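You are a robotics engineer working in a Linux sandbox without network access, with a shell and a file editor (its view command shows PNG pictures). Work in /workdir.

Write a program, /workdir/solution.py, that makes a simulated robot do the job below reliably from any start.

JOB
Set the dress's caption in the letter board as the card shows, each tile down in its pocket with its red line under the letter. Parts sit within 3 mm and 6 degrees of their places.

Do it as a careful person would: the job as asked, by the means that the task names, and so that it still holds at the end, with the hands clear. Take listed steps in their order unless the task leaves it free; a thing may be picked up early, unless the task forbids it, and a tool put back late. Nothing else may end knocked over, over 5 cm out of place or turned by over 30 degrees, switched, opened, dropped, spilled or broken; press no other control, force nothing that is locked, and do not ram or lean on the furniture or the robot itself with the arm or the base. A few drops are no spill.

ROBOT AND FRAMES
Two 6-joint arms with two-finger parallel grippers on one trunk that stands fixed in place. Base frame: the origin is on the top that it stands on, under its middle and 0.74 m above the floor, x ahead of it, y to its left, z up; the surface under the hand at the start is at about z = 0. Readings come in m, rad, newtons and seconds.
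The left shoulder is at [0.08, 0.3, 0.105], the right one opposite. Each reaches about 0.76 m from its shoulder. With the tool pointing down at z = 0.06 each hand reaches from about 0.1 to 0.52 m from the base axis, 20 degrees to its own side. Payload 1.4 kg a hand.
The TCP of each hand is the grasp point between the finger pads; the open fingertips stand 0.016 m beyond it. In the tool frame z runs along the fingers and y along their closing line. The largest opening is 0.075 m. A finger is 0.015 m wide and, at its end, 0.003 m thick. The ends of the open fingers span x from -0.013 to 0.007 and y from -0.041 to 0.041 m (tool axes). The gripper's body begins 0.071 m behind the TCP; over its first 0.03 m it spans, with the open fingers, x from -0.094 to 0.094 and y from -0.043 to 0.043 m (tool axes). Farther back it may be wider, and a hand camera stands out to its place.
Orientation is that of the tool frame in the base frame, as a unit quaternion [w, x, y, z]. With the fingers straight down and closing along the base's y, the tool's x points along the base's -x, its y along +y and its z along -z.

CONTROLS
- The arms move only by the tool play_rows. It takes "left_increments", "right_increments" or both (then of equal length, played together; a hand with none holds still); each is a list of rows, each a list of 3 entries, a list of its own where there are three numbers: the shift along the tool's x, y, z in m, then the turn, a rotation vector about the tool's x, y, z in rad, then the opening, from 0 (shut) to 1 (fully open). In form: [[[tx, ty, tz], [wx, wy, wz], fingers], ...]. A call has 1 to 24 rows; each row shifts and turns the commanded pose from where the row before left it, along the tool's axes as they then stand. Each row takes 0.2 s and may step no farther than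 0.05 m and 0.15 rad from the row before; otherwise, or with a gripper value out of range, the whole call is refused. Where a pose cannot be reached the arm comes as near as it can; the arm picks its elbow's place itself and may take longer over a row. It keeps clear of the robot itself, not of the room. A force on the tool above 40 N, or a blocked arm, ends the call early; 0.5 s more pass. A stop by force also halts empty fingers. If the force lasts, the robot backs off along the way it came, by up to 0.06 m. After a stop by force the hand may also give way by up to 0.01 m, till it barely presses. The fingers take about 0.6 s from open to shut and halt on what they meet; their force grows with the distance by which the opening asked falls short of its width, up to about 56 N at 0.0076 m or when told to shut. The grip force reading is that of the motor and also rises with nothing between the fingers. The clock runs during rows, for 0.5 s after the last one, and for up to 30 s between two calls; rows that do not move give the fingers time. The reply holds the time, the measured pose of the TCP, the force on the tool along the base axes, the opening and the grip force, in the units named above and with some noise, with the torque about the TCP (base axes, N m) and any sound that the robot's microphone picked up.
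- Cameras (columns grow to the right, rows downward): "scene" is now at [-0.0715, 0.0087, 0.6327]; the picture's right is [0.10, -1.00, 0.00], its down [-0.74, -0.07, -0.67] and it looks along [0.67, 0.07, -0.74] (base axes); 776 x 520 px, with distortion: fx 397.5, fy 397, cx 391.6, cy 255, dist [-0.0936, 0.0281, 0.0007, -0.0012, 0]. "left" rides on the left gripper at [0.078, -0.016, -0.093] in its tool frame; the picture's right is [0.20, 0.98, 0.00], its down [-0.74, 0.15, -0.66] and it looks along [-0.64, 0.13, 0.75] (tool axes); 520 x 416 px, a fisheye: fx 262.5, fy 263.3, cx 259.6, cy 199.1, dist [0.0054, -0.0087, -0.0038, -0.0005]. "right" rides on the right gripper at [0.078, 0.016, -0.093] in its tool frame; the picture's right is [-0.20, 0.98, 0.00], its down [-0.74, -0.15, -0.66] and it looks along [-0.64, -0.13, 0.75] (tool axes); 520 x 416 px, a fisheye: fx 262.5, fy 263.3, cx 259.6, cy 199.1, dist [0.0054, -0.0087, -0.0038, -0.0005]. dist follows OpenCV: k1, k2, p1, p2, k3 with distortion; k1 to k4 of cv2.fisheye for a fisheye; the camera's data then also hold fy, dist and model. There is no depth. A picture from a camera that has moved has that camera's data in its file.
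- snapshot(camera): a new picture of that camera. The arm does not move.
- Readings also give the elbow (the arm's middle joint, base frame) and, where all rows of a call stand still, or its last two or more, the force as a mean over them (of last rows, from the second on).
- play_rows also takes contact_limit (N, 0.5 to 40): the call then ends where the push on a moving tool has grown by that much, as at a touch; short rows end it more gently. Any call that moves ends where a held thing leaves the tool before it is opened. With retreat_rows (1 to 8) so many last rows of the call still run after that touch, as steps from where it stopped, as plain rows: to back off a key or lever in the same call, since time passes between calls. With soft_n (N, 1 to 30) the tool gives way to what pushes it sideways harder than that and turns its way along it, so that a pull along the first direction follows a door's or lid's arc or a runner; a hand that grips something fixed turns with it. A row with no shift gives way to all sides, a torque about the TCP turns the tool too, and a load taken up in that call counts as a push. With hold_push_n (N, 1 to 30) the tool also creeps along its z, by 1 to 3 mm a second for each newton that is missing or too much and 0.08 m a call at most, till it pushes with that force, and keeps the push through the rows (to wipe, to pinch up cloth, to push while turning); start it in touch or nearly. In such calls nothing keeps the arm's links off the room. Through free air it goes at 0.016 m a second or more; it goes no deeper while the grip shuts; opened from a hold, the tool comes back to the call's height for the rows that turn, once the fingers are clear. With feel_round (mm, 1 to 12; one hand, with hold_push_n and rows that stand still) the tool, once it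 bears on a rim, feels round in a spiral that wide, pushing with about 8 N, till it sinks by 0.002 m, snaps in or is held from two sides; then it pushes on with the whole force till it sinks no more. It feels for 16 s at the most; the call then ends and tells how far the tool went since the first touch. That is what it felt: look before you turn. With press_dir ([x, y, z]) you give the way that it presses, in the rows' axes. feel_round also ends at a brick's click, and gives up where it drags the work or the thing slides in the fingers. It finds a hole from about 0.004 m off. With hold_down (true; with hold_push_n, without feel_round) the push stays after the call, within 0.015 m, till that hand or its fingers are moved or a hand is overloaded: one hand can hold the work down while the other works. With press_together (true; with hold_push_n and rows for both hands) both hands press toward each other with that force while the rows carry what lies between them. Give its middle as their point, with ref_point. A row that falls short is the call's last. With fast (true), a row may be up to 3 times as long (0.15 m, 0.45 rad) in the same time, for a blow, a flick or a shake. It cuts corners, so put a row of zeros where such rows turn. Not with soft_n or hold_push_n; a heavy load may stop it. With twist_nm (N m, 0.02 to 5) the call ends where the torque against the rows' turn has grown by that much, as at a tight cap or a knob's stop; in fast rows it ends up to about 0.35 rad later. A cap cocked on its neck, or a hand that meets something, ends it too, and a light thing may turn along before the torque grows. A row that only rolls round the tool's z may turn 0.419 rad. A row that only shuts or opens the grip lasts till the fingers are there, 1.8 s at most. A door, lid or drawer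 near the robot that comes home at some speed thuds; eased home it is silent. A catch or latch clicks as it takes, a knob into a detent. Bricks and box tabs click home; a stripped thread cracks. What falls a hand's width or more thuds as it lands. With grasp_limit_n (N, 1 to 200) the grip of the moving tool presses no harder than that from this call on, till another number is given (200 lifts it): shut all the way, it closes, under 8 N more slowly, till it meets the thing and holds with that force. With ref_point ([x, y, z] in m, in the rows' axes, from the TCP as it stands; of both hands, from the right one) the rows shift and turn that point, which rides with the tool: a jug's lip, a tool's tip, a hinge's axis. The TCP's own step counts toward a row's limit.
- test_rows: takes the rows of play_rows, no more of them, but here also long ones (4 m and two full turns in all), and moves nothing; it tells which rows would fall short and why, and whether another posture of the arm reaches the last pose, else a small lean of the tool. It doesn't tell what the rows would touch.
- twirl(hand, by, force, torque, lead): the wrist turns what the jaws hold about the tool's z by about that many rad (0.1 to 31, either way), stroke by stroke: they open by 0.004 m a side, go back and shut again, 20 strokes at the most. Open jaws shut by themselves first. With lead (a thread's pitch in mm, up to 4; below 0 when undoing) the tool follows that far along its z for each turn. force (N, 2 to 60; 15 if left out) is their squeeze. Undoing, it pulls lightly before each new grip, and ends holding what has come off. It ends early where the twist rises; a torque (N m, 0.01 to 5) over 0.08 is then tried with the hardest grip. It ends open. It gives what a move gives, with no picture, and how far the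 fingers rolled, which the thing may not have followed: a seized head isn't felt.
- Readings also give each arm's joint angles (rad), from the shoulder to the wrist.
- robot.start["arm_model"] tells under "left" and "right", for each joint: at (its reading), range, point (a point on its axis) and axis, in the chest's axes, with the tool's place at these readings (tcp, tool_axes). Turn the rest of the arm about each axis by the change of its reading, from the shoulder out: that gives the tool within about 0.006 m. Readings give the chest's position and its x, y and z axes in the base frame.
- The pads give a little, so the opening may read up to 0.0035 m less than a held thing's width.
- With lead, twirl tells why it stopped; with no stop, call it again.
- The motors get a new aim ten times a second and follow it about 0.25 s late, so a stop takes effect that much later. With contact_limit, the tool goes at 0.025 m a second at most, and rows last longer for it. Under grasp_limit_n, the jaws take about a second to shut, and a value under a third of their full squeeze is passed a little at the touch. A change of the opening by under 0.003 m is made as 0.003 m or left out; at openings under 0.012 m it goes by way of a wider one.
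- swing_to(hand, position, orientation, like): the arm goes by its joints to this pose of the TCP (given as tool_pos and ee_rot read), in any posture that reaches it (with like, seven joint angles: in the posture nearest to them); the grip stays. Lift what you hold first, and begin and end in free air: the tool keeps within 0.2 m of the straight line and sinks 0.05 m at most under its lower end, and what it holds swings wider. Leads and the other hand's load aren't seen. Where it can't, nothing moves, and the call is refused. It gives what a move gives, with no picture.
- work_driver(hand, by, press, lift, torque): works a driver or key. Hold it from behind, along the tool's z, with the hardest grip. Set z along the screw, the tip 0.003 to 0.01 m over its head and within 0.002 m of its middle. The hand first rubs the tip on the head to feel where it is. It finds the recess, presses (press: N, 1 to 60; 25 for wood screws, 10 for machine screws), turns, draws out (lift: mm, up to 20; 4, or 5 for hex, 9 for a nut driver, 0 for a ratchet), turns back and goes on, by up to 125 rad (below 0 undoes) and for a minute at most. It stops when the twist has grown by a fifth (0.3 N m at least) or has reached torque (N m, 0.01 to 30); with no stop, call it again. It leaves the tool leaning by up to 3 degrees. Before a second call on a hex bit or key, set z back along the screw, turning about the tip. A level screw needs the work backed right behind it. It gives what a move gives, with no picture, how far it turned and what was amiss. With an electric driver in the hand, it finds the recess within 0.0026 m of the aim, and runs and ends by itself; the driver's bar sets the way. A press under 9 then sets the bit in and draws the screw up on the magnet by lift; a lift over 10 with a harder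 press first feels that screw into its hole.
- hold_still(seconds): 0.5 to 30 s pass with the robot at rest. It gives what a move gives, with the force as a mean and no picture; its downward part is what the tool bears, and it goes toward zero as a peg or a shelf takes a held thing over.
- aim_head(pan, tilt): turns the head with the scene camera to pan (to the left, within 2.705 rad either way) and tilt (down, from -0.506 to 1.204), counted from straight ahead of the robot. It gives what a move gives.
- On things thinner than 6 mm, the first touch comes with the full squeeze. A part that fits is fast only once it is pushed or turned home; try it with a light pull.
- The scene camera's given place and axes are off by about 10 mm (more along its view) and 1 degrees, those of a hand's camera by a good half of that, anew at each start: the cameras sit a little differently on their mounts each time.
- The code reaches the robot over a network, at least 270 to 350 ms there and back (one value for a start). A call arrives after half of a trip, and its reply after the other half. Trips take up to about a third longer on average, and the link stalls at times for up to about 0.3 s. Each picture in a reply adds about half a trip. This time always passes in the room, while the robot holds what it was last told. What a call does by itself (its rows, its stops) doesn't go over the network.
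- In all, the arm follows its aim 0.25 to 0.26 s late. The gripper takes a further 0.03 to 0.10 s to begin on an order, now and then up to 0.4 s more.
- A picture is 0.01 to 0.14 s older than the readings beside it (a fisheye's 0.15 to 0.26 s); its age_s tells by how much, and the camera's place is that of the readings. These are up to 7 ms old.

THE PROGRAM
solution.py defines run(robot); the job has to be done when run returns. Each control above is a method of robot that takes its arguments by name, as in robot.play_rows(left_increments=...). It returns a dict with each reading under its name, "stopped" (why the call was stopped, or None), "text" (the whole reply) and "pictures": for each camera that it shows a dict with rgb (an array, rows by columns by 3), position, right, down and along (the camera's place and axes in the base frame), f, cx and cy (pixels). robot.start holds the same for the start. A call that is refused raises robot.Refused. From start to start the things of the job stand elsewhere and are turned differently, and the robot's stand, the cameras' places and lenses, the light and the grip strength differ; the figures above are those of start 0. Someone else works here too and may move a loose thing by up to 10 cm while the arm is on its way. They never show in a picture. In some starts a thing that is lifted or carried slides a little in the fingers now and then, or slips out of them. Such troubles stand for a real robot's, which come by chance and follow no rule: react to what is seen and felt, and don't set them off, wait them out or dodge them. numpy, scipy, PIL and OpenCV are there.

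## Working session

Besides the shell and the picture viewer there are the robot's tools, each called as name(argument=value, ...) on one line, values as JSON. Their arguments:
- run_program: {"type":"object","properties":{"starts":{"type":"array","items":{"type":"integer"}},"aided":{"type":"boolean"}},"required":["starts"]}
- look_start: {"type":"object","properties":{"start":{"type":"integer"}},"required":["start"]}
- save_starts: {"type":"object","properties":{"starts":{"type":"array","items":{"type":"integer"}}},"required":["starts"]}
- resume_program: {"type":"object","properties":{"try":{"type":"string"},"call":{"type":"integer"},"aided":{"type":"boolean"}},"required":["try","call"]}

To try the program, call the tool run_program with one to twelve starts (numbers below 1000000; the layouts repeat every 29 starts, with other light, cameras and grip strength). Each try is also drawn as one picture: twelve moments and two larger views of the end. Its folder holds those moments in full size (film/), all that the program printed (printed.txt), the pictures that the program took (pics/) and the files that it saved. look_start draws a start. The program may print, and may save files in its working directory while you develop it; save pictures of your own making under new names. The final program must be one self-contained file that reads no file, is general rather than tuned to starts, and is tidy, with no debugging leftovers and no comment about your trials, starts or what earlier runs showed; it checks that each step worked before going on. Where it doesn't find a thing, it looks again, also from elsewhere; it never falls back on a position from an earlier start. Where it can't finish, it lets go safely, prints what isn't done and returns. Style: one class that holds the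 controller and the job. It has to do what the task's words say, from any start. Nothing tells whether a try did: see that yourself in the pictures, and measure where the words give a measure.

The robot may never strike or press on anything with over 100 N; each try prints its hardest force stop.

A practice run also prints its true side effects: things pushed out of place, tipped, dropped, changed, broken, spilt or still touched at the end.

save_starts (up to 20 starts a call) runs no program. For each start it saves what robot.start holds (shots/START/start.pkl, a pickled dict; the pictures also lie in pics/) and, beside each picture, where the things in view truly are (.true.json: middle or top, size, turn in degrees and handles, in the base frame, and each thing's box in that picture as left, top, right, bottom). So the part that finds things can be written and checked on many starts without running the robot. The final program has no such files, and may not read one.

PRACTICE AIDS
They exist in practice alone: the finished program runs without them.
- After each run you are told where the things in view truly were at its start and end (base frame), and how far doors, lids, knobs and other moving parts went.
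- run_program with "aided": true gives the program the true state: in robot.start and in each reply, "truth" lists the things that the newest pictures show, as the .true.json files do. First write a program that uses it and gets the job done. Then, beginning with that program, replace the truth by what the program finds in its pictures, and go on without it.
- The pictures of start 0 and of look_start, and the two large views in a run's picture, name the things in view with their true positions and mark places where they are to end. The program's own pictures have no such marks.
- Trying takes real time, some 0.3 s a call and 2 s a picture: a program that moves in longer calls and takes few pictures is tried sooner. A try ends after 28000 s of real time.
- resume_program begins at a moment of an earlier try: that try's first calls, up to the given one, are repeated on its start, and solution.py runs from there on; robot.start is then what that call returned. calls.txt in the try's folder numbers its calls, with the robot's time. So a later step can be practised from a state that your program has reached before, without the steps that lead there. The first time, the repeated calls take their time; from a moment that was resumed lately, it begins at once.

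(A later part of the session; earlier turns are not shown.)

View /workdir/runs/015_start30/film.png

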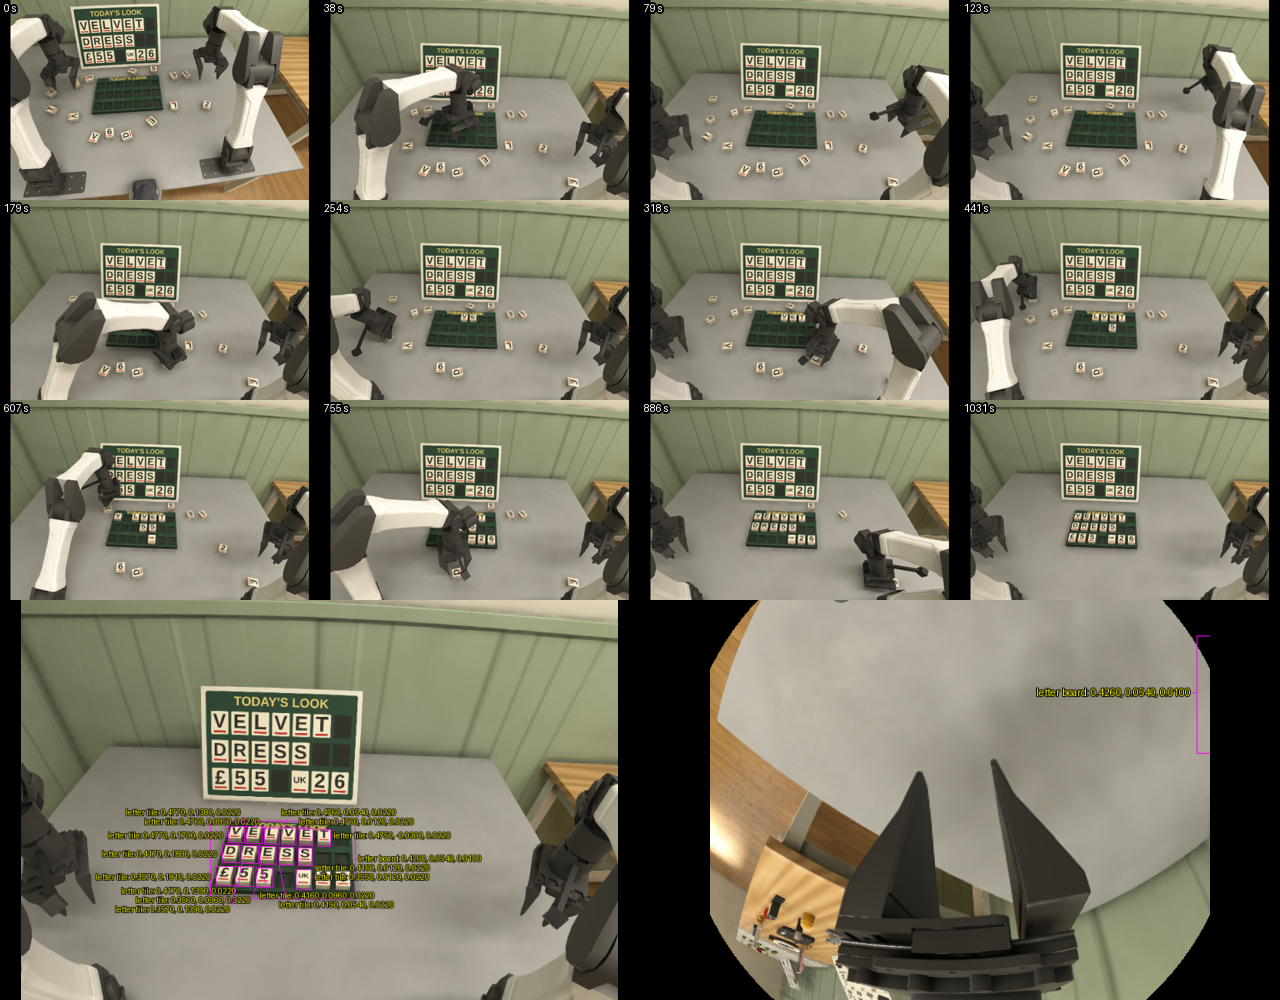

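```bash
cd /workdir/dev/src; cat a_head.py b_geom.py e_class.py
```

```text
"""Set the caption that the card shows in the letter board, tile by tile.

The head camera finds the board and reads the card.  The hand cameras find and read the tiles,
calibrate the arms against the board, and guide every grasp and every insertion.
"""
from contextlib import suppress
from itertools import combinations, product
from types import SimpleNamespace as Record

import cv2
import numpy as np
from scipy import ndimage
from scipy.optimize import linear_sum_assignment
from scipy.spatial.transform import Rotation

# The things, in metres.  Their frames lie in the middle of the underside, with x along the
# writing and y toward its top.
TILE, ROUNDING = np.array([0.030, 0.038, 0.020]), 0.0008
BAR_Y, BAR_HALF = -0.0134, np.array([0.0110, 0.0016])
BOARD_HALF, BOARD_TOP = np.array([0.151, 0.0999]), 0.018
POCKET_HALF, POCKET_FLOOR, CHAMFER = np.array([0.0155, 0.0194]), 0.012, 0.001
POCKETS = np.array([[0.042 * (column - 3), 0.0497 - 0.060 * row]
                    for row in range(3) for column in range(7)])

# The card.  Its frame lies in the middle of its green panel, where the board is drawn enlarged.
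PANEL_HALF, CARD_BORDER, CARD_STAND = np.array([0.199, 0.1385]), 0.014, 0.12
CELLS = np.array([[0.0547 * (column - 3), 0.0585 - 0.0763 * row] for row in range(3) for column in range(7)])
CELL_SCALE = np.array([1.58, 1.66])

# The arms.
SIDES = {"left": 1, "right": -1}
UPPER_ARM, FOREARM, WRIST, HAND = 0.264, (0.245, 0.060), 0.074, (0.1663, 0.0, -0.044)
JOINT_RANGE = np.array([[-2.58, 2.58], [-1.536, 2.059], [0.36, 3.054],
                        [-1.536, 1.536], [-1.536, 1.536], [-2.059, 2.059]])
FULL_OPENING = 0.075
FINGER_OUTLINE = np.array([[0.0139, 0.0155, -0.0486], [0.0098, 0.0057, -0.0142], [0.0071, 0.0026, 0.016],
                           [0.0071, 0.0, 0.016], [-0.0062, 0.0, 0.016], [-0.0429, 0.0, -0.0376]])

GRIP_FORCE = 25
TIP_HEIGHT = 0.0095  # of the fingertips over the underside of a held tile
CARRY_HEIGHT = 0.046  # of a carried tile over the table

# Spread of the errors that are calibrated.  For an arm: the joints' offsets, their play, the place
# of its foot, and the pose of its tool.  Then the pose of the head's camera, and that of the board.
OFFSETS, PLAY, FOOT, TOOL = slice(0, 6), slice(6, 12), slice(12, 15), slice(15, 21)
HEAD, BOARD = slice(42, 48), slice(48, 51)
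ARM_SPREAD = np.repeat([0.015, 0.035, 0.05, 0.0025, 0.004, 0.004, 0.0007, 0.007], [1, 4, 1, 3, 3, 3, 3, 3])
SPREAD = np.concatenate([ARM_SPREAD, ARM_SPREAD, [0.007, 0.007, 0.012] + [0.012] * 3, [0.1, 0.1, 0.5]])

# How far a tile may be from a first guess, in shift and turn: on the table, on something else, in a pocket.
LYING = np.array([0.004, 0.004, 0.002, 0.005, 0.005, 0.06])
PERCHED = np.array([0.004, 0.004, 0.004, 0.1, 0.1, 0.1])
SEATED = np.array([0.001, 0.001, 0.0015, 0.03, 0.03, 0.02])

LEGIBLE = 0.9  # likeness to a glyph of the card from which a tile counts as read

# What an edge of a model looks like, going inward.
GREENER, DARKER, CREAMIER, DIFFERENT = range(4)


# ---------------------------------------------------------------- poses and kinematics

def shift(x, y, z):
    x, y, z = np.broadcast_arrays(x, y, z)
    pose = np.tile(np.eye(4), x.shape + (1, 1))
    pose[..., :3, 3] = np.stack([x, y, z], -1)
    return pose


def turn(axis, angle):
    angle = np.asarray(angle, float)
    i, j = {"x": (1, 2), "y": (2, 0), "z": (0, 1)}[axis]
    pose = np.tile(np.eye(4), angle.shape + (1, 1))
    pose[..., i, i] = pose[..., j, j] = np.cos(angle)
    pose[..., j, i] = np.sin(angle)
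    pose[..., i, j] = -np.sin(angle)
    return pose


def flat(x, y, yaw, z=0.0):
    return shift(x, y, z) @ turn("z", yaw)


def twist(vectors):
    """The pose for a shift and a rotation vector."""
    vectors = np.asarray(vectors, float)
    pose = shift(*vectors[..., :3].T)
    pose[..., :3, :3] = Rotation.from_rotvec(vectors[..., 3:]).as_matrix()
    return pose


def untwist(pose):
    return np.concatenate([pose[:3, 3], Rotation.from_matrix(pose[:3, :3]).as_rotvec()])


def inverse(pose):
    return np.linalg.inv(pose)


def apply(pose, points):
    return points @ np.swapaxes(pose[..., :3, :3], -1, -2) + pose[..., None, :3, 3]


def yaw_of(pose):
    return np.arctan2(pose[..., 1, 0], pose[..., 0, 0])


def lean_of(pose):
    return np.arccos(np.clip(pose[..., 2, 2], -1, 1))


def levelled(pose, z=0.0):
    return flat(pose[0, 3], pose[1, 3], yaw_of(pose), z)


def apart(a, b):
    """Distance between two poses as seen from above."""
    return np.linalg.norm(a[..., :2, 3] - b[..., :2, 3], axis=-1)


def forward(side, q):
    """Pose of the TCP at the joint angles q."""
    q = np.moveaxis(np.asarray(q, float), -1, 0)
    return (flat(0.06, 0.3 * side, q[0], 0.105) @ shift(0.02, 0, 0) @ turn("y", q[1])
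            @ shift(0, 0, UPPER_ARM) @ turn("y", q[2] - np.pi / 2)
            @ shift(FOREARM[0], 0, FOREARM[1]) @ turn("y", q[3]) @ shift(WRIST, 0, 0)
            @ turn("z", q[4]) @ turn("x", q[5]) @ shift(*HAND) @ turn("y", np.pi / 2))


def backward(side, pose):
    """Joint angles for a pose of the TCP; out of reach, the elbow comes out straight."""
    wrist = pose @ (turn("y", -np.pi / 2) @ shift(*-np.array(HAND)))
    x, y, z = np.moveaxis(wrist[..., :3, 3] - [0.06, 0.3 * side, 0.105], -1, 0)
    pan = np.arctan2(y, x)
    m = turn("z", -pan) @ wrist
    pitch = np.arctan2(-m[..., 2, 0], m[..., 0, 0])
    out, up = np.hypot(x, y) - 0.02 - WRIST * np.cos(pitch), z + WRIST * np.sin(pitch)
    span, fore = np.hypot(out, up), np.hypot(*FOREARM)
    bend = np.arccos(np.clip((span ** 2 - UPPER_ARM ** 2 - fore ** 2) / (2 * UPPER_ARM * fore), -1, 1))
    shoulder = np.arctan2(out, up) - np.arctan2(fore * np.sin(bend), UPPER_ARM + fore * np.cos(bend))
    elbow = bend + np.arctan2(FOREARM[1], FOREARM[0])
    return np.stack([pan, shoulder, elbow, pitch - shoulder - elbow + np.pi / 2,
                     np.arcsin(np.clip(m[..., 1, 0], -1, 1)), np.arctan2(-m[..., 1, 2], m[..., 1, 1])], -1)


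def aimed(heading, tilt, roll=0.0):
    """Orientation of a hand whose fingers point down, tilted toward the heading, away from its camera."""
    return turn("z", heading) @ turn("y", np.pi - np.asarray(tilt)) @ turn("z", roll)


def box_corners(size):
    return np.array([[x, y, z] for x in (-0.5, 0.5) for y in (-0.5, 0.5) for z in (0, 1)]) * size


# ---------------------------------------------------------------- grasps and clearance

def hand_points():
    """Points on a shut hand, how they part as it opens, and the distance each is to keep."""
    points = []
    for z in (0.016, 0.011, 0.005, -0.002, -0.01, -0.02, -0.03, -0.045, -0.06):
        back = np.interp(-z, (-0.016, 0.01, 0.045, 0.06), (-0.006, -0.028, -0.068, -0.095))
        front, thick = 0.007 + 0.1 * (0.016 - z), 0.003 + 0.27 * (0.016 - z)
        points += [[x, jaw * y, z, jaw / 2] for jaw in (1, -1) for y in (0, thick)
                   for x in np.linspace(back, front, 3 if z > 0 else 5)]
    points += [[x, y, z, 0] for x in np.linspace(-0.095, 0.01, 5) for y in (-0.045, 0, 0.045)
               for z in (-0.062, -0.09)]
    points += [[radius * np.cos(angle) - 0.044, radius * np.sin(angle), z, 0] for angle in np.arange(8) * np.pi / 4
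               for z, radius in [(-0.13, 0.035), (-0.18, 0.05), (-0.24, 0.055)]]
    points = np.array(points)
    return points[:, :3], np.outer(points[:, 3], [0, 1, 0])


def camera_points(side):
    """Points on the camera of a hand and on its bracket."""
    case = (box_corners([0.024, 0.024, 0.024]) - [0, 0, 0.012]) @ turn("y", -0.72)[:3, :3].T
    bracket = [[x, y, -0.095] for x in (0.03, 0.06) for y in (-0.025, 0.025)]
    return np.concatenate([case + [0.087, -0.018 * side, -0.1035], bracket])


def distance_to(box, points):
    pose, size = box
    return (np.abs(apply(inverse(pose), points) - [0, 0, size[2] / 2]) - np.asarray(size) / 2).max(-1)


def clearance(poses, points, boxes):
    """How far points that ride on poses stay off the table and off boxes, beyond a margin."""
    placed = apply(poses, points)
    gap = placed[..., 2].copy()
    for box in boxes:
        near = distance_to(box, poses[:, :3, 3]) < 0.2
        gap[near] = np.minimum(gap[near], distance_to(box, placed[near]))
    return (gap - 0.025 * np.linalg.norm(points, axis=-1)).min(-1)


def grasp_table():
    """Ways to hold a tile: the tool's pose in the tile's frame, the width gripped, and their costs.

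    Square grasps can set a tile in a pocket.  Askew ones reach farther, and only fetch it.
    """
    square = product([*range(-25, 45, 5), 43, 46, 49], [0], [0], (0, 0.005, 0.01, 0.014))
    askew = product((40, 45, 49, 53, 57), range(-30, 31, 10), (-24, -16, -8, 0, 8, 16, 24), (0.005, 0.01, 0.014))
    outline = np.column_stack([rectangle(TILE[:2] / 2, (9, 9), 1)[0], np.full(36, TILE[2] - 0.004)])
    rows = []
    for (*angles, short), quarter in product([*square, *askew], range(4)):
        tilt, skew, roll = np.radians(angles)
        height = TIP_HEIGHT + 0.016 * np.cos(tilt) + 0.007 * abs(np.sin(tilt))
        pose = (turn("z", quarter * np.pi / 2) @ flat(-short, 0, skew)
                @ shift(-0.008 * np.sin(tilt), 0, height) @ aimed(0, tilt, roll))
        spanned = apply(inverse(pose), outline)
        width = 2 * np.abs(spanned[spanned[:, 2] < 0.021, 1]).max()
        off_square = np.arccos(min(abs(pose[1 - quarter % 2, 1]), 1))
        if short <= TILE[quarter % 2] / 2 - 0.0045 and off_square < 0.55 and width < 0.06:
            to_pick = 0.6 * tilt ** 2 + 40 * short + 2 * off_square + 3 * abs(roll)
            to_insert = np.inf if skew or roll else 3 * abs(tilt) ** 3 + 0.2 * (quarter % 2)
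            rows.append((pose, width, quarter, to_pick, to_insert))
    return Record(**dict(zip(("pose", "width", "quarter", "to_pick", "to_insert"), map(np.array, zip(*rows)))))


def squared(grip):
    """A tile's pose in the tool frame once the shutting fingers have centred and squared it."""
    axis = grip[:3, np.argmax(np.abs(grip[1, :3]))]
    middle = (grip @ shift(0, 0, TILE[2] / 2))[:3, 3]
    rotation = Rotation.align_vectors([0, np.sign(axis[1]), 0], axis)[0].as_rotvec()
    return shift(*middle * [1, 0, 1]) @ twist([0, 0, 0, *rotation]) @ shift(*-middle) @ grip


# ---------------------------------------------------------------- the controller and the job

class Typesetter:
    """Drives both arms and sets the caption."""

    def __init__(self, robot):
        self.robot = robot
        self.arms = [Record(name=name, side=side, number=k, errors=slice(21 * k, 21 * k + 21), opening=FULL_OPENING,
                            mount=None, gains=None, view=None, tile=None, grip=None, parked=False)
                     for k, (name, side) in enumerate(SIDES.items())]
        self.state, self.covariance = np.zeros(len(SPREAD)), np.diag(SPREAD ** 2)
        self.grasps = grasp_table()
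        self.hand, self.parting = hand_points()
        self.card, self.glyphs = None, {}
        self.tiles, self.filled = [], {}
        self.failed = np.zeros((len(POCKETS), 2, len(self.grasps.pose)))
        self.board_lost, self.order, self.mishaps = True, None, 0
        self.spots = face_grid([0.36, 0.56], 0.03, TILE[2]).reshape(-1, 3) + [0.46, 0, 0]
        self.unseen = np.ones(len(self.spots), bool)
        self.take_readings(robot.start)

    # ------------------------------------------------------------ where things truly are

    def take_readings(self, reply):
        for arm in self.arms:
            arm.read = shift(*reply[arm.name + "_tool_pos"])
            arm.read[:3, :3] = Rotation.from_quat(np.roll(reply[arm.name + "_ee_rot"], -1)).as_matrix()
            arm.width, arm.angles = reply[arm.name + "_gripper_width"], reply[arm.name + "_joint angles"]

    def tool(self, arm, joints=None, state=None):
        """True pose of a hand's TCP, now or where its joints read as given."""
        errors = (self.state if state is None else state)[arm.errors]
        joints = backward(arm.side, arm.read) if joints is None else joints
        return shift(*errors[FOOT]) @ forward(arm.side, joints + errors[OFFSETS] + errors[PLAY]) @ twist(errors[TOOL])

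    def joints(self, arm, poses):
        """What the joints read at true poses of the TCP, and how far they stay within their range."""
        errors = self.state[arm.errors]
        true = backward(arm.side, shift(*-errors[FOOT]) @ poses @ inverse(twist(errors[TOOL])))
        read = true - errors[OFFSETS] - errors[PLAY]
        return read, np.minimum(read - JOINT_RANGE[:, 0], JOINT_RANGE[:, 1] - read).min(-1)

    def board(self, state=None):
        return flat(*(self.state if state is None else state)[BOARD])

    def card_pose(self):
        return self.card.told @ twist(self.state[HEAD]) @ self.card.relative

    def seat(self, pocket):
        """Pose of a tile that is down in a pocket."""
        return self.board() @ shift(*POCKETS[pocket], POCKET_FLOOR)

    def boxes(self, without=None, filled=None):
        """What a hand has to keep off."""
        boxes = [(shift(0.06, 0.3 * side, 0), size) for side in (1, -1)
                 for size in ([0.085, 0.085, 0.16], [0.1, 0.24, 0.025])]
        if self.card:
            boxes += [(self.card_pose() @ shift(0, 0, -CARD_STAND), [*2 * (PANEL_HALF + CARD_BORDER), CARD_STAND + 0.005]),
                      (self.board(), [*2 * BOARD_HALF, BOARD_TOP])]
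        boxes += [(self.seat(pocket), TILE) for pocket in (self.filled if filled is None else filled)]
        return boxes + [(tile.pose, TILE) for tile in self.tiles if tile is not without]

    def body(self, arm, opening):
        """Points on a hand and its camera, for one opening or for several."""
        hand = self.hand + np.multiply.outer(opening, self.parting)
        camera = camera_points(arm.side)
        return np.concatenate([hand, np.broadcast_to(camera, hand.shape[:-2] + camera.shape)], -2)

    # ------------------------------------------------------------ planning

    def reach_cost(self, arm, poses):
        """Cost of the postures for poses of the tool and for lifting from them."""
        room = np.minimum(*(self.joints(arm, shift(0, 0, lift) @ poses)[1] for lift in (0, 0.018)))
        inside = (room > 0.04) & (poses[..., 1, 3] * arm.side > -np.minimum(0.5 * poses[..., 0, 3] + 0.03, 0.22))
        return np.where(inside, 3 * np.maximum(0.2 - room, 0), np.inf)

    def hold_costs(self, pose, costs, gap, boxes):
        """Cost of each grasp of each arm on a tile at pose; infinite where it does not reach or fit."""
        poses = pose @ self.grasps.pose
        costs = costs + [self.reach_cost(arm, poses) for arm in self.arms]
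        for arm, cost in zip(self.arms, costs):
            able = np.flatnonzero(np.isfinite(cost))
            for some in np.array_split(able[np.argsort(cost[able])], len(able) // 250 + 1):
                if len(some) and cost[some[0]] > cost.min() + 1.5:
                    cost[some] = np.inf
                    continue
                room = clearance(poses[some], self.body(arm, self.grasps.width[some] + 2 * gap), boxes)
                cost[some] += np.where(room > 0, 150 * np.maximum(0.003 - room, 0), np.inf)
        return costs

    def pick_costs(self, tile):
        return self.hold_costs(tile.pose, self.grasps.to_pick + tile.failed, 0.004, self.boxes(tile))

    def insert_costs(self, pocket, tile=None, filled=None):
        costs = self.grasps.to_insert + self.failed[pocket]
        return self.hold_costs(self.seat(pocket), costs, 0.002, self.boxes(tile, filled))

    def blame(self, failed, plan, weight=1.0):
        """Make a plan's grasp, and those like it, dearer after it has failed."""
        grasps = self.grasps
        alike = np.linalg.norm(grasps.pose - grasps.pose[plan.grasp], axis=(1, 2)) < 0.15
        failed[plan.arm.number] += weight * (0.5 * alike + 0.5 * (grasps.quarter == grasps.quarter[plan.grasp]))

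    def free_places(self, tile):
        """Poses on the table where a tile can be put down to be gripped anew."""
        spots = self.spots[(self.spots[:, 0] < 0.6) & (np.abs(self.spots[:, 1]) < 0.45)]
        for box in self.boxes(tile):
            spots = spots[distance_to(box, spots) > 0.042]
        return flat(spots[:, :1], spots[:, 1:2], np.arange(12) * np.pi / 6).reshape(-1, 4, 4)

    def best_of_each_side(self, costs):
        """For each arm and each side of the tile, the cheapest grasp: arm, grasp and cost."""
        for number, quarter in product(range(2), range(4)):
            row = np.where(self.grasps.quarter == quarter, costs[number], np.inf)
            if np.isfinite(row.min()):
                yield self.arms[number], row.argmin(), row.min()

    def plan_stopover(self, tile, picks, inserts):
        """The cheapest way to put a tile down where it can be gripped as its pocket needs."""
        places, grasps, boxes = self.free_places(tile), self.grasps, self.boxes(tile)
        firsts, seconds = ([(arm, grasp, cost + self.reach_cost(arm, places @ grasps.pose[grasp]))
                            for arm, grasp, cost in self.best_of_each_side(costs)] for costs in (picks, inserts))
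        travel = apart(places, tile.pose) + apart(places, self.board())
        best = Record(cost=np.inf)
        for (arm, grasp, put), (taker, regrasp, take) in product(firsts, seconds):
            costs = put + take + travel + grasps.to_pick[regrasp] + 0.8
            order = np.argsort(costs)[:40]
            order = order[costs[order] < best.cost]
            if len(order):
                for hand, k in ((arm, grasp), (taker, regrasp)):
                    gap = clearance(places[order] @ grasps.pose[k], self.body(hand, grasps.width[k] + 0.016), boxes)
                    costs[order[gap < 0.002]] = np.inf
                choice = order[costs[order].argmin()]
                if costs[choice] < best.cost:
                    best = Record(cost=costs[choice], tile=tile, arm=arm, grasp=grasp, place=places[choice], pocket=None)
        return best

    def plan_tile(self, tile, pocket):
        """The cheapest next move that brings a tile toward a pocket."""
        picks, inserts = self.pick_costs(tile), self.insert_costs(pocket, tile)
        costs = picks + inserts
        number, grasp = np.unravel_index(costs.argmin(), costs.shape)
        direct = Record(cost=costs.min(), tile=tile, arm=self.arms[number], grasp=grasp, pocket=pocket,
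                        place=levelled(tile.pose))
        if direct.cost <= picks.min() + inserts.min() + 1.0:
            return direct
        return min(direct, self.plan_stopover(tile, picks, inserts), key=lambda plan: plan.cost)

    def pocket_order(self):
        """The open pockets, so that none is walled in by those before it."""
        left, order = set(self.glyphs) - set(self.filled), []
        while left:
            costs = {pocket: self.insert_costs(pocket, filled={*self.filled, *left} - {pocket}).min() for pocket in left}
            easy = sorted(left, key=lambda pocket: (costs[pocket], self.seat(pocket)[0, 3]))
            easy = [pocket for pocket in easy if pocket == easy[0] or costs[pocket] < costs[easy[0]] + 0.3]
            left, order = left - set(easy), order + easy
        return order[::-1]
```

```bash
cd /workdir/dev/src; cat f_move.py g_see.py
```

```text
    # ------------------------------------------------------------ moving

    def stay(self, arm):
        """Command a hand to where it is; that ends any push, and makes the command known."""
        arm.command = arm.read
        orientation = np.roll(Rotation.from_matrix(arm.read[:3, :3]).as_quat(), 1)
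        with suppress(self.robot.Refused):
            self.take_readings(self.robot.swing_to(hand=arm.name, position=arm.read[:3, 3].tolist(),
                                                   orientation=orientation.tolist(), like=list(arm.angles)))

    def play(self, arm, way, pace=0.03, **options):
        """Lead a hand along a way given by the joints' readings; False if it was stopped or held up."""
        rows, before = [], backward(arm.side, arm.read)
        for pose in forward(arm.side, np.clip(way, *JOINT_RANGE.T)):
            step = untwist(inverse(arm.command) @ pose)
            count = int(max(np.linalg.norm(step[:3]) / pace, np.linalg.norm(step[3:]) / 0.13)) + 1
            for remaining in range(count, 0, -1):
                step = untwist(inverse(arm.command) @ pose) / remaining
                arm.command = arm.command @ twist(step)
                rows.append(([step[:3].tolist(), step[3:].tolist(), float(arm.opening / FULL_OPENING)], arm.command))
        followed = True
        while rows and followed:
            (increments, commands), rows = zip(*rows[:24]), rows[24:]
            reply = self.robot.play_rows(**{arm.name + "_increments": list(increments)}, **options)
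            self.take_readings(reply)
            followed = not reply["stopped"] and np.linalg.norm((commands[-1] - arm.read)[:3, 3]) < 0.018
        if not followed:
            self.stay(arm)
            self.note_mishap()
        kept = 0.85 * np.exp(-np.abs(backward(arm.side, arm.read) - before) / 0.2)
        self.forget(np.arange(len(SPREAD))[arm.errors][PLAY], kept)
        return followed

    def note_mishap(self):
        self.mishaps += 1
        if self.mishaps == 25:
            raise RuntimeError("the hands are held up again and again")

    def forget(self, entries, kept):
        """Keep only a part of what is known about some of the calibrated errors."""
        scale = np.ones(len(SPREAD))
        scale[entries] = kept
        self.state *= scale
        self.covariance = self.covariance * np.outer(scale, scale) + np.diag((1 - scale ** 2) * SPREAD ** 2)

    def set_fingers(self, arm, opening):
        arm.opening = min(opening, FULL_OPENING)
        self.play(arm, [backward(arm.side, arm.command)] * (2 if opening else 4), grasp_limit_n=GRIP_FORCE)

    def glide(self, arm, poses):
        """Move slowly through true poses."""
        return self.play(arm, self.joints(arm, np.array(poses))[0], pace=0.01)

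    def nudge(self, arm, goal, tolerance=0.001):
        """Move a short way to a true pose; a fading wobble frees the joints from their friction."""
        beat = np.arange(7)
        wobble = 0.0025 * (1 - beat / 6) * np.array([np.cos(2.4 * beat), np.sin(2.4 * beat), (-1) ** beat])
        lead = np.zeros(3)
        for _ in range(2):
            if not self.glide(arm, shift(*(wobble + lead[:, None])) @ goal):
                return False
            miss = (goal - self.tool(arm))[:3, 3]
            if np.abs(miss / [1, 1, 2]).max() < tolerance:
                break
            lead = np.clip(0.7 * miss, -0.003, 0.003)
        return True

    def above(self, arm, pose, height):
        """A pose higher up, drawn toward the arm's foot as far as its reach demands."""
        inward = [0.06, 0.3 * arm.side] - pose[:2, 3]
        pulls = np.outer(np.arange(0, 0.08, 0.004), inward / np.linalg.norm(inward))
        options = shift(*pulls.T, height) @ pose
        room = self.joints(arm, options)[1]
        return options[np.argmax(np.minimum(room, 0.04))]

    def rise(self, arm, height):
        """Lift a hand out from among the tiles, at first straight up."""
        return self.glide(arm, [self.above(arm, self.tool(arm), lift) for lift in (min(height, 0.018), height)])

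    def moving_points(self, arm):
        """Points on a hand and on the tile that it holds."""
        if arm.tile:
            return np.concatenate([self.body(arm, arm.width), apply(arm.grip, box_corners(TILE))])
        return self.body(arm, max(arm.opening, arm.width))

    def route(self, arm, goal):
        """Joint readings along a low way to a true pose that keeps off everything, or None."""
        ends = np.array([backward(arm.side, arm.read), self.joints(arm, goal)[0]])
        share = np.linspace(0, 1, int(np.abs(ends[1] - ends[0]).max() / 0.09) + 3)
        arch = np.sqrt(np.abs(np.sin(np.pi * share)))
        direct = ends[0] + np.outer(share, ends[1] - ends[0])
        poses = self.tool(arm, direct)
        level = np.interp(share, (0, 1), poses[[0, -1], 2, 3]) - poses[:, 2, 3]
        ways = [self.joints(arm, shift(0, 0, level + lift * arch) @ poses) for lift in (0, 0.01, 0.02, 0.04)]
        ways = [joints for joints, room in ways if room[1:].min() > 0]
        ways += [direct - np.outer(arch, [0, back, 0, 0, 0, 0]) for back in (0, 0.05, 0.1, 0.2, 0.35)]
        points, boxes = self.moving_points(arm), self.boxes()
        gaps = [clearance(self.tool(arm, joints), points, boxes) for joints in ways]
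        wanted = np.minimum(np.interp(share, (0, 1), gaps[0][[0, -1]]) - 0.002, 0.011)
        spare = [min((gap - wanted).min(), 0) for gap in gaps]
        best = np.argmax(spare)
        return ways[best][1:] if spare[best] > -0.006 and gaps[0][-1] > -0.004 else None

    def travel(self, arm, goal):
        """Take a hand to a true pose through free air; False if it did not get there."""
        if apply(self.tool(arm), self.moving_points(arm))[:, 2].min() < CARRY_HEIGHT - 0.012:
            self.rise(arm, 0.025)
        for via in ([], [shift(0.27, 0.2 * arm.side, 0.11) @ aimed(-0.4 * arm.side, 0.1)]):
            for pose in via + [goal]:
                way = self.route(arm, pose)
                if way is None:
                    break
                if not self.play(arm, way):
                    return False
            else:
                return True
        self.note_mishap()
        return False

    def go(self, arm, goal):
        """Travel with one hand, once the other is out of its way."""
        other = self.arms[1 - arm.number]
        self.park(other)
        arm.parked = False
        return other.parked and self.travel(arm, goal)

    def park(self, arm):
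        """Take a hand out of the way of the other one and of the head's camera."""
        goal = shift(0.22, 0.4 * arm.side, 0.12) @ aimed(0.55 * arm.side, 0)
        arm.parked = arm.parked or self.travel(arm, goal) or self.rise(arm, 0.04) and self.travel(arm, goal)

    # ------------------------------------------------------------ seeing

    def picture(self, camera):
        return make_view(self.robot.snapshot(camera=camera)["pictures"][camera])

    def board_model(self, eye):
        return board_edges(eye, [pocket for pocket in range(len(POCKETS)) if pocket not in self.filled])

    def tile_shadows(self, view, poses, grow=3):
        return shadow(view, [apply(inverse(view.pose) @ pose, box_corners(TILE)) for pose in poses], grow)

    def sight_board(self, view, camera, hidden):
        """Correct the calibration by the board in a picture; camera(state) is where that was taken."""
        board = self.board()
        pivot = (inverse(board) @ view.pose)[:3, 3]
        expected = inverse(view.pose) @ board @ shift(*pivot)
        rate = 1e5 * np.array([untwist(inverse(camera(state) @ expected) @ self.board(state) @ shift(*pivot))
                               for state in self.state + 1e-5 * np.eye(len(SPREAD))]).T
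        spread = rate @ self.covariance @ rate.T
        sigma = np.sqrt(np.diag(spread)) + np.repeat([0.001, 0.004], 3)
        fit = search_model(view, board, self.board_model, np.minimum(sigma, 0.05), 30 if sigma.max() > 0.025 else 5,
                           hidden, pivot, 0.75)
        if fit.share < 0.45 or fit.count < 40 or not board_agrees(view, fit.pose, hidden):
            return False
        spread += inverse(fit.information + np.eye(6)) + np.diag(np.repeat([0.0002, 0.001], 3) ** 2)
        if fit.offset @ np.linalg.solve(spread, fit.offset) > 60:
            return False
        gain = self.covariance @ rate.T @ inverse(spread)
        self.state += gain @ fit.offset
        self.covariance -= gain @ spread @ gain.T
        view.pose = camera(self.state)
        return True

    def look_from_head(self):
        """Find the board, and the card if it is yet to be read, with the hands out of the way."""
        for arm in self.arms:
            self.park(arm)
        self.covariance += np.diag((0.1 * SPREAD) ** 2)
        for pan, tilt in [(0, 0.72), (0, 0.9), (0.25, 0.8), (-0.25, 0.8), (0, 0.5)]:
            self.robot.aim_head(pan=pan, tilt=tilt)
            view = self.picture("scene")
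            view.pose = view.told @ twist(self.state[HEAD])
            view.image *= white_balance(view)
            hidden = np.zeros(view.image.shape[:2], np.uint8)
            fit = find_board(view, self.board_model, hidden)
            if fit:
                self.forget(BOARD, 0)
                self.state[BOARD] = *fit.pose[:2, 3], yaw_of(fit.pose)
                self.board_lost = not self.sight_board(view, lambda state: view.told @ twist(state[HEAD]), hidden)
                self.order = None
            pose = None if self.card or self.board_lost else find_card(view)
            if pose is not None:
                self.card = Record(told=view.told, relative=inverse(view.pose) @ pose)
                self.glyphs = read_card(view, pose)
            if self.glyphs and not self.board_lost:
                return
        raise RuntimeError("the board or the card is not to be found")

    def find_fingers(self, arm):
        """Measure where a hand's camera sits by where it shows the fingers."""
        self.set_fingers(arm, FULL_OPENING)
        edges = finger_edges(arm.width)
        for heading in (0, -0.5, 0.5, -1):
            if heading:
                self.go(arm, shift(0.3, 0.35 * arm.side, 0.12) @ aimed(heading * arm.side, 0))
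            view = self.picture(arm.name)
            arm.gains = white_balance(view)
            view.image *= arm.gains
            view.pose = inverse(arm.read) @ view.told
            fit = search_model(view, np.eye(4), lambda eye: edges, [0.005] * 3 + [0.004] * 3, 25, pivot=view.pose[:3, 3])
            if fit.share > 0.65:
                arm.mount = inverse(fit.pose) @ view.pose
                return
        raise RuntimeError(f"the {arm.name} camera does not show its fingers")

    def look(self, arm):
        """A picture from a hand's camera; where it shows the board, that corrects the calibration."""
        def camera(state):
            return self.tool(arm, joints, state) @ arm.mount

        joints = backward(arm.side, arm.read)
        view = arm.view = self.picture(arm.name)
        view.pose = camera(self.state)
        view.image *= arm.gains
        view.hand = shadow(view, [apply(inverse(arm.mount), shape) for shape in hand_shapes(arm.width)], 3)
        card = box_corners([*2 * (PANEL_HALF + CARD_BORDER), 0])
        view.hidden = view.hand | shadow(view, [apply(inverse(view.pose) @ self.card_pose(), card)], 2)
        if arm.tile:
            view.hidden |= self.tile_shadows(view, [self.tool(arm) @ arm.grip], 5)
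        tiles = [self.seat(pocket) for pocket in self.filled] + [tile.pose for tile in self.tiles]
        hidden = view.hidden | self.tile_shadows(view, tiles)
        edges = apply(self.board(), self.board_model((inverse(self.board()) @ view.pose)[:3, 3])[:, :3])
        some, plain = (self.shows(view, view.pose, edges, hidden, 0.4, steepness).sum() for steepness in (0.15, 0.3))
        self.covariance[BOARD, BOARD] += np.diag([0.0002, 0.0002, 0.001]) ** 2
        view.board = some >= 45 and self.sight_board(view, camera, hidden)
        self.board_lost = not view.board and (self.board_lost or plain >= 100)
        return view

    @staticmethod
    def shows(view, cameras, points, hidden, distance=0.33, steepness=0.42, border=15):
        """Which points a camera at some poses shows well."""
        way = cameras[..., None, :3, 3] - points
        length = np.linalg.norm(way, axis=-1)
        pixels = project(view, apply(inverse(cameras), points))
        return ((length < distance) & (way[..., 2] > steepness * length) & in_picture(view, pixels, border)
                & (sample(hidden, pixels) == 0))

    def shows_tile(self, view, pose, distance, steepness, border=15):
        face = apply(pose, face_grid(TILE[:2] / 2, 0.005, TILE[2]).reshape(-1, 3))
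        return self.shows(view, view.pose, face, view.hidden, distance, steepness, border).all()

    def read_tile(self, view, pose):
        """How like a tile's glyph is to that of each pocket."""
        glyph = read_glyph(view, pose)
        return {pocket: likeness(glyph, model) for pocket, model in self.glyphs.items()}

    def tiles_in(self, view):
        """Poses and readings of the loose tiles that a picture shows face up."""
        seated = self.tile_shadows(view, [self.seat(pocket) for pocket in self.filled], 1)
        for pixels in red_lines(view, view.hidden | seated):
            found = []
            for height in (0, BOARD_TOP - 0.002, POCKET_FLOOR + TILE[2]):
                foot = np.append(on_plane(view, pixels.mean(0), height + TILE[2])[0], 0)
                on_board = distance_to((self.board(), [*2 * BOARD_HALF, 0]), foot[None])[0] < 1e-6
                if np.linalg.norm(foot - view.pose[:3, 3]) > (0.33 if height else 0.43) or on_board and not height:
                    continue
                fit = tile_at_line(view, pixels, height, view.hidden)
                if fit and fit.share > 0.6 and fit.count > 25:
                    scores = self.read_tile(view, fit.pose)
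                    if max(scores.values()) > (LEGIBLE if height else 0.6):
                        found.append((fit.count * (1 if height else 1.2), fit.pose, scores))
                    if fit.clear and found:
                        break
            if found:
                yield max(found, key=lambda sighting: sighting[0])[1:]

    def note_tiles(self, view):
        """Bring the list of loose tiles up to date with a picture."""
        seen = []
        for pose, scores in self.tiles_in(view):
            near = sorted((tile for tile in self.tiles if np.linalg.norm((tile.pose - pose)[:3, 3]) < 0.026),
                          key=lambda tile: apart(tile.pose, pose))
            tile = near[0] if near else Record(quality=0, failed=np.zeros(self.failed.shape[1:]), printed=None)
            self.tiles = [other for other in self.tiles if not any(other is old for old in near)] + [tile]
            seen.append(tile)
            way = view.pose[:3, 3] - apply(pose, np.array([[0, 0, TILE[2]]]))[0]
            legible = max(scores.values()) > LEGIBLE and self.shows_tile(view, pose, 1, 0, 3)
            quality = way[2] / (way @ way) * (1 if legible else 0.01)
            if quality > tile.quality or legible and np.linalg.norm(way) < 0.22:
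                tile.pose = pose
            if quality > tile.quality:
                tile.scores, tile.quality = scores, quality
                tile.printed = learn_print(view, pose) if legible else None
        for tile in list(self.tiles):
            if not any(tile is other for other in seen) and self.shows_tile(view, tile.pose, 0.26, 0.35):
                fit = fit_tile(view, tile.pose, view.hidden, LYING, tile.printed)
                if fit.clear:
                    tile.pose = fit.pose
                else:
                    self.lose(tile)
        self.unseen &= ~self.shows(view, view.pose, self.spots, cv2.dilate(view.hidden, np.ones((41, 41))), border=35)

    def lose(self, tile):
        """Strike a tile off the list, and mark its surroundings to be searched."""
        self.tiles = [other for other in self.tiles if other is not tile]
        self.unseen |= np.linalg.norm(self.spots[:, :2] - tile.pose[:2, 3], axis=1) < 0.14

    def outlooks(self, arm):
        """Poses, well above everything, from which a hand can look about."""
        pan, reach, z, heading, tilt = np.array(list(product(
            np.arange(-1.5, 0.7, 0.3) * arm.side, np.arange(0.14, 0.6, 0.07), (0.1, 0.15),
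            np.arange(-1.5, 1.6, 0.5), (-0.35, 0, 0.35, 0.7)))).T
        poses = shift(0.06 + reach * np.cos(pan), 0.3 * arm.side + reach * np.sin(pan), z) @ aimed(pan + heading, tilt)
        across = poses[:, 1, 3] * arm.side
        poses = poses[(self.joints(arm, poses)[1] > 0.15) & (across > -0.05) & (across < 0.45) & (poses[:, 0, 3] > 0.17)]
        return poses[clearance(poses, self.body(arm, FULL_OPENING), self.boxes()) > 0.035]

    def calibrate(self, arm):
        """Look at the board in several postures, to learn how far the arm is from its readings."""
        self.find_fingers(arm)
        view = self.look(arm)
        visited, sightings = [], 0
        while sightings < 5:
            if len(visited) > 14:
                raise RuntimeError(f"the {arm.name} camera does not show the board")
            if self.board_lost:
                self.look_from_head()
            poses = self.outlooks(arm)
            pockets = apply(self.board(), np.column_stack([POCKETS, np.full(len(POCKETS), BOARD_TOP)]))
            shown = self.shows(view, poses @ arm.mount, pockets, view.hand).mean(1)
            joints = self.joints(arm, poses)[0]
            novelty = np.min([np.linalg.norm(joints - old, axis=1) for old in visited], 0) if visited else 1
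            best = np.argmax(shown ** 2 * novelty)
            visited.append(joints[best])
            if self.go(arm, poses[best]):
                view = self.look(arm)
                sightings += view.board
                if view.board:
                    self.note_tiles(view)

    def tour(self, points, pending, distance=0.33):
        """Pictures from the hands that between them show the pending points, which they strike off."""
        for arm in sorted(self.arms, key=lambda arm: arm.parked):
            poses = self.outlooks(arm)
            hand = cv2.dilate(arm.view.hand, np.ones((41, 41)))
            shown = self.shows(arm.view, poses @ arm.mount, points, hand, distance, border=45)
            for _ in range(20):
                turns = np.abs(self.joints(arm, poses)[0] - backward(arm.side, arm.read)).max(1)
                gains = (shown & pending & (points[:, 1] * arm.side > -0.04)).sum(1)
                best = np.argmax(gains / (1 + 0.3 * turns))
                if gains[best] <= 0.002 * len(points):
                    break
                if self.go(arm, poses[best]):
                    pending &= ~shown[best]
                    yield self.look(arm)
                    if self.board_lost:
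                        self.look_from_head()
                shown[best] = False

    def survey(self, until):
        """Look over the unseen parts of the table till a condition holds."""
        if not until():
            for view in self.tour(self.spots, self.unseen):
                self.note_tiles(view)
                if until():
                    break
```

```bash
cd /workdir/dev/src; cat h_job.py
```

```text
    # ------------------------------------------------------------ handling tiles

    def holds(self, arm):
        return 0.014 < arm.width < 0.056

    def pick(self, plan):
        """Take up a tile; False if it is not as planned or does not come."""
        arm, tile, planned = plan.arm, plan.tile, plan.tile.pose
        grasp, width = self.grasps.pose[plan.grasp], self.grasps.width[plan.grasp]
        arm.opening = min(width + 0.02, FULL_OPENING)
        if not self.go(arm, self.above(arm, planned @ grasp, CARRY_HEIGHT)):
            self.blame(tile.failed, plan)
            return False
        self.note_tiles(self.look(arm))
        openings = np.minimum(width + np.array([0.02, 0.016, 0.012, 0.008]), FULL_OPENING)
        room = clearance(np.array([tile.pose @ grasp] * 4), self.body(arm, openings), self.boxes(tile))
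        moved = untwist(inverse(planned) @ tile.pose)
        if (self.board_lost or not any(other is tile for other in self.tiles) or room.max() < -0.003
                or np.abs(moved).max() > 0.2 or np.abs(moved[:3]).max() > 0.012):
            self.blame(tile.failed, plan, 0.2)
            return False
        arm.opening = openings[np.argmax(room > min(room.max() - 0.0005, 0.004))]
        if self.straddle(arm, tile, grasp) and self.grab(arm, tile):
            return True
        self.blame(tile.failed, plan)
        self.rise(arm, CARRY_HEIGHT)
        self.note_tiles(self.look(arm))
        return False

    def straddle(self, arm, tile, grasp):
        """Bring the open fingers down on both sides of a tile, by sight."""
        sigma = LYING if tile.pose[2, 3] < 0.006 else PERCHED
        for lift in (0.018, 0, 0, 0):
            if not self.nudge(arm, shift(0, 0, lift) @ tile.pose @ grasp, 0.002):
                return False
            view = self.look(arm)
            fit = follow_tile(view, tile.pose, view.hidden, 0.6 * sigma, tile.printed)
            if not fit.found:
                return False
            tile.pose = fit.pose
            miss = np.abs(tile.pose @ grasp - self.tool(arm))[:3, 3]
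            if np.all(miss < [0.0025, 0.0025, 0.0018]):
                break
        return miss.max() < 0.004

    def grab(self, arm, tile):
        """Shut the fingers on a tile and lift it."""
        grip, opening = inverse(self.tool(arm)) @ tile.pose, arm.opening
        self.set_fingers(arm, 0)
        if not self.holds(arm):
            self.set_fingers(arm, opening)
            return False
        self.tiles = [other for other in self.tiles if other is not tile]
        arm.tile, arm.grip = tile, squared(grip)
        self.rise(arm, max(CARRY_HEIGHT - tile.pose[2, 3], 0.025))
        return self.watch(arm)

    def watch(self, arm):
        """Look how the held tile sits in the fingers, and where the board is; False if the tile is gone."""
        if not self.holds(arm):
            arm.tile.pose = self.tool(arm) @ arm.grip
            self.lose(arm.tile)
            arm.tile = None
            return False
        view = self.look(arm)
        across = np.abs(arm.grip[1, :3]) > 0.7
        sigma = np.concatenate([np.where(across, 0.0005, 0.0015), np.where(across, 0.03, 0.007)])
        fit = follow_tile(view, self.tool(arm) @ squared(arm.grip), None, sigma, arm.tile.printed, BOARD_TOP + 0.001)
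        if fit.found:
            arm.grip = inverse(self.tool(arm)) @ fit.pose
        return True

    def carry(self, arm, pose):
        """Take the held tile to just over a pose; False if it did not get there."""
        arrived = self.go(arm, self.above(arm, pose @ inverse(arm.grip), CARRY_HEIGHT - pose[2, 3]))
        return self.watch(arm) and arrived

    def let_go(self, arm, gap):
        """Open the fingers a little and draw them off the tile."""
        tile, arm.tile = arm.tile, None
        tile.pose = self.tool(arm) @ arm.grip
        self.set_fingers(arm, np.abs(arm.grip[1, :3]) @ TILE + 2 * gap)
        self.rise(arm, CARRY_HEIGHT)
        return tile

    def put_down(self, arm, wish):
        """Put the held tile on a free place of the table, as near as may be to the pose wished."""
        place, tried = wish, []
        for _ in range(4):
            places = self.free_places(None)
            poses = places @ inverse(arm.grip)
            costs = np.linalg.norm(places - wish, axis=1) @ [0.1, 0.1, 0, 1] + 0.1 * self.reach_cost(arm, poses)
            costs += sum(apart(places, old) < 0.02 for old in tried)
            order = np.argsort(costs)[:200]
            room = clearance(poses[order], self.body(arm, arm.width + 0.012), self.boxes())
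            place = places[order[np.argmin(costs[order] + 100 * np.maximum(0.002 - room, 0))]]
            tried.append(place)
            arrived = self.carry(arm, place)
            if not arm.tile:
                return
            self.note_tiles(arm.view)
            if arrived and all(distance_to(box, place[None, :3, 3])[0] > 0.028 for box in self.boxes()):
                break
        else:
            place = levelled(self.tool(arm) @ arm.grip)
        self.glide(arm, shift(0, 0, [0.018, 0.006, 0, -0.004, -0.002]) @ place @ inverse(arm.grip))
        tile = self.let_go(arm, 0.006)
        tile.pose = levelled(tile.pose)
        self.tiles.append(tile)
        self.note_tiles(self.look(arm))

    def insertion_fits(self, arm, pocket):
        """Whether the tile can go into a pocket as it now sits in the fingers."""
        poses = shift(0, 0, [0.002, 0.012]) @ self.seat(pocket) @ inverse(arm.grip)
        return (pocket in self.pockets_for(arm.tile) and self.joints(arm, poses)[1].min() > 0.005
                and clearance(poses, self.body(arm, arm.width), self.boxes()).min() > -0.0005)

    def offset_from(self, pocket, pose):
        """Where a tile is from its seat: the shift and turn, with the height of its highest lower corner."""
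        relative = inverse(self.seat(pocket)) @ pose
        offset = untwist(relative)
        offset[2] = apply(relative, box_corners(TILE)[::2])[:, 2].max()
        return offset

    def align(self, arm, pocket):
        """Bring the held tile just over its pocket; False if the tile or the board gets away."""
        self.glide(arm, [self.seat(pocket) @ shift(0, 0, 0.022) @ inverse(arm.grip)])
        for _ in range(4):
            goal = self.seat(pocket) @ shift(0, 0, BOARD_TOP - POCKET_FLOOR + 0.004) @ inverse(arm.grip)
            followed = self.nudge(arm, goal)
            if not self.watch(arm) or self.board_lost or not followed:
                return False
            offset = self.offset_from(pocket, self.tool(arm) @ arm.grip)
            if np.abs(offset[:2]).max() < 0.001 and np.abs(offset[3:]).max() < 0.04:
                break
        return np.abs(offset[:2]).max() < 0.004

    def press_in(self, arm, pocket):
        """Lower the held tile, circling a little so that it finds the pocket; False if it stays on the rim."""
        aim = np.zeros(2)
        beat = np.arange(16)
        depth = np.interp(beat, (0, 2, 9, 13, 15), (0.006, 0.002, -0.001, -0.006, -0.002))
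        for widest in (0.002, 0.003, 0.0045):
            radius = widest * np.interp(beat, (1, 5, 9, 14), (0, 1, 1, 0))
            way = shift(aim[0] + radius * np.cos(1.3 * beat), aim[1] + radius * np.sin(1.3 * beat), depth)
            followed = self.glide(arm, self.seat(pocket) @ way @ inverse(arm.grip))
            if not self.watch(arm) or self.board_lost or not followed:
                return False
            offset = self.offset_from(pocket, self.tool(arm) @ arm.grip)
            if offset[2] < 0.0045 and np.abs(offset[:2]).max() < 0.003:
                return True
            aim = np.clip(aim - offset[:2], -0.003, 0.003)
        return False

    def insert(self, arm, pocket):
        """Set the held tile in a pocket; it stays in the hand if it will not go in."""
        for _ in range(4):
            if self.board_lost:
                self.look_from_head()
            if not arm.tile or not self.insertion_fits(arm, pocket):
                return
            if not self.carry(arm, self.seat(pocket)) or self.board_lost or not self.insertion_fits(arm, pocket):
                continue
            if self.align(arm, pocket) and self.press_in(arm, pocket):
                self.filled[pocket] = self.let_go(arm, 0.003)
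                self.check_pocket(pocket, self.look(arm))
                return
            self.rise(arm, CARRY_HEIGHT - POCKET_FLOOR)

    def is_seated(self, pocket, pose):
        return np.all(np.abs(self.offset_from(pocket, pose)) < [0.0028, 0.0028, 0.004, 0.1, 0.1, 0.1])

    def check_pocket(self, pocket, view):
        """Strike a pocket off the filled ones if a picture shows that its tile is not down in it."""
        tile, seat = self.filled[pocket], self.seat(pocket)
        if not view.board or not self.shows_tile(view, seat, 0.3, 0.25, 5):
            return
        fit = follow_tile(view, seat, view.hidden, SEATED, tile.printed, BOARD_TOP + 0.001)
        if fit.found and self.is_seated(pocket, fit.pose):
            return
        del self.filled[pocket]
        tile.pose, self.order = fit.pose, None
        self.tiles.append(tile)
        self.note_tiles(view)

    # ------------------------------------------------------------ the job

    def pockets_for(self, tile):
        """The open pockets in which the card shows a tile's glyph."""
        least = max(max(tile.scores.values()) - 0.035, LEGIBLE - 0.05)
        return [pocket for pocket, score in tile.scores.items() if score > least and pocket not in self.filled]

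    def all_found(self):
        """Whether a loose tile is known for each open pocket."""
        fits = np.array([[pocket in self.pockets_for(tile) for tile in self.tiles] for pocket in self.glyphs])
        return fits[linear_sum_assignment(fits, maximize=True)].sum() + len(self.filled) == len(self.glyphs)

    def adopt_seated(self):
        """Count the loose tiles that are down in a right pocket as set."""
        for tile in list(self.tiles):
            for pocket in self.pockets_for(tile):
                if self.is_seated(pocket, tile.pose):
                    self.filled[pocket] = tile
                    self.tiles = [other for other in self.tiles if other is not tile]

    def next_plan(self):
        """The next move: tiles that lie on something are cleared away, then the pockets are filled."""
        for tile in self.tiles:
            if tile.pose[2, 3] > 0.008:
                picks = self.pick_costs(tile)
                plan = self.plan_stopover(tile, picks, picks)
                if plan.cost < 14:
                    return plan
        if self.order is None:
            self.order = self.pocket_order()
        for pocket in self.order:
            plans = [self.plan_tile(tile, pocket) for tile in self.tiles if pocket in self.pockets_for(tile)]
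            plan = min(plans, key=lambda plan: plan.cost, default=None)
            if plan and plan.cost < 12:
                return plan
        return None

    def follow_plan(self, plan):
        arm = plan.arm
        if not self.pick(plan):
            return
        if plan.pocket is not None:
            self.insert(arm, plan.pocket)
            if plan.pocket not in self.filled:
                self.blame(self.failed[plan.pocket], plan, 0.6)
        if arm.tile:
            self.put_down(arm, plan.place)

    def inspect(self):
        """Look at all the set tiles once more."""
        faces = apply(self.board(), np.column_stack([POCKETS, np.full(len(POCKETS), POCKET_FLOOR + TILE[2])]))
        for view in self.tour(faces, np.isin(np.arange(len(POCKETS)), list(self.filled)), 0.24):
            for pocket in list(self.filled):
                if self.shows_tile(view, self.seat(pocket), 0.26, 0.4, 25):
                    self.check_pocket(pocket, view)

    def set_caption(self):
        for arm in self.arms:
            self.stay(arm)
        self.look_from_head()
        for arm in self.arms:
            self.calibrate(arm)
        searches = 0
        for _ in range(5 * len(self.glyphs)):
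            if self.board_lost:
                self.look_from_head()
            self.survey(self.all_found)
            self.adopt_seated()
            if len(self.filled) == len(self.glyphs):
                self.inspect()
                if len(self.filled) == len(self.glyphs):
                    return
            elif plan := self.next_plan():
                self.follow_plan(plan)
            elif searches < 2:
                searches += 1
                self.unseen[:] = True
                self.survey(lambda: False)
            else:
                return

    def run(self):
        try:
            self.set_caption()
        except (RuntimeError, self.robot.Refused) as trouble:
            print("Stopped:", trouble)
        for arm in self.arms:
            if arm.tile:
                self.put_down(arm, levelled(self.tool(arm) @ arm.grip))
            self.park(arm)
        for pocket in sorted(set(self.glyphs) - set(self.filled)):
            print(f"Not done: no tile is set in row {pocket // 7 + 1}, place {pocket % 7 + 1}.")


def run(robot):
    Typesetter(robot).run()
```

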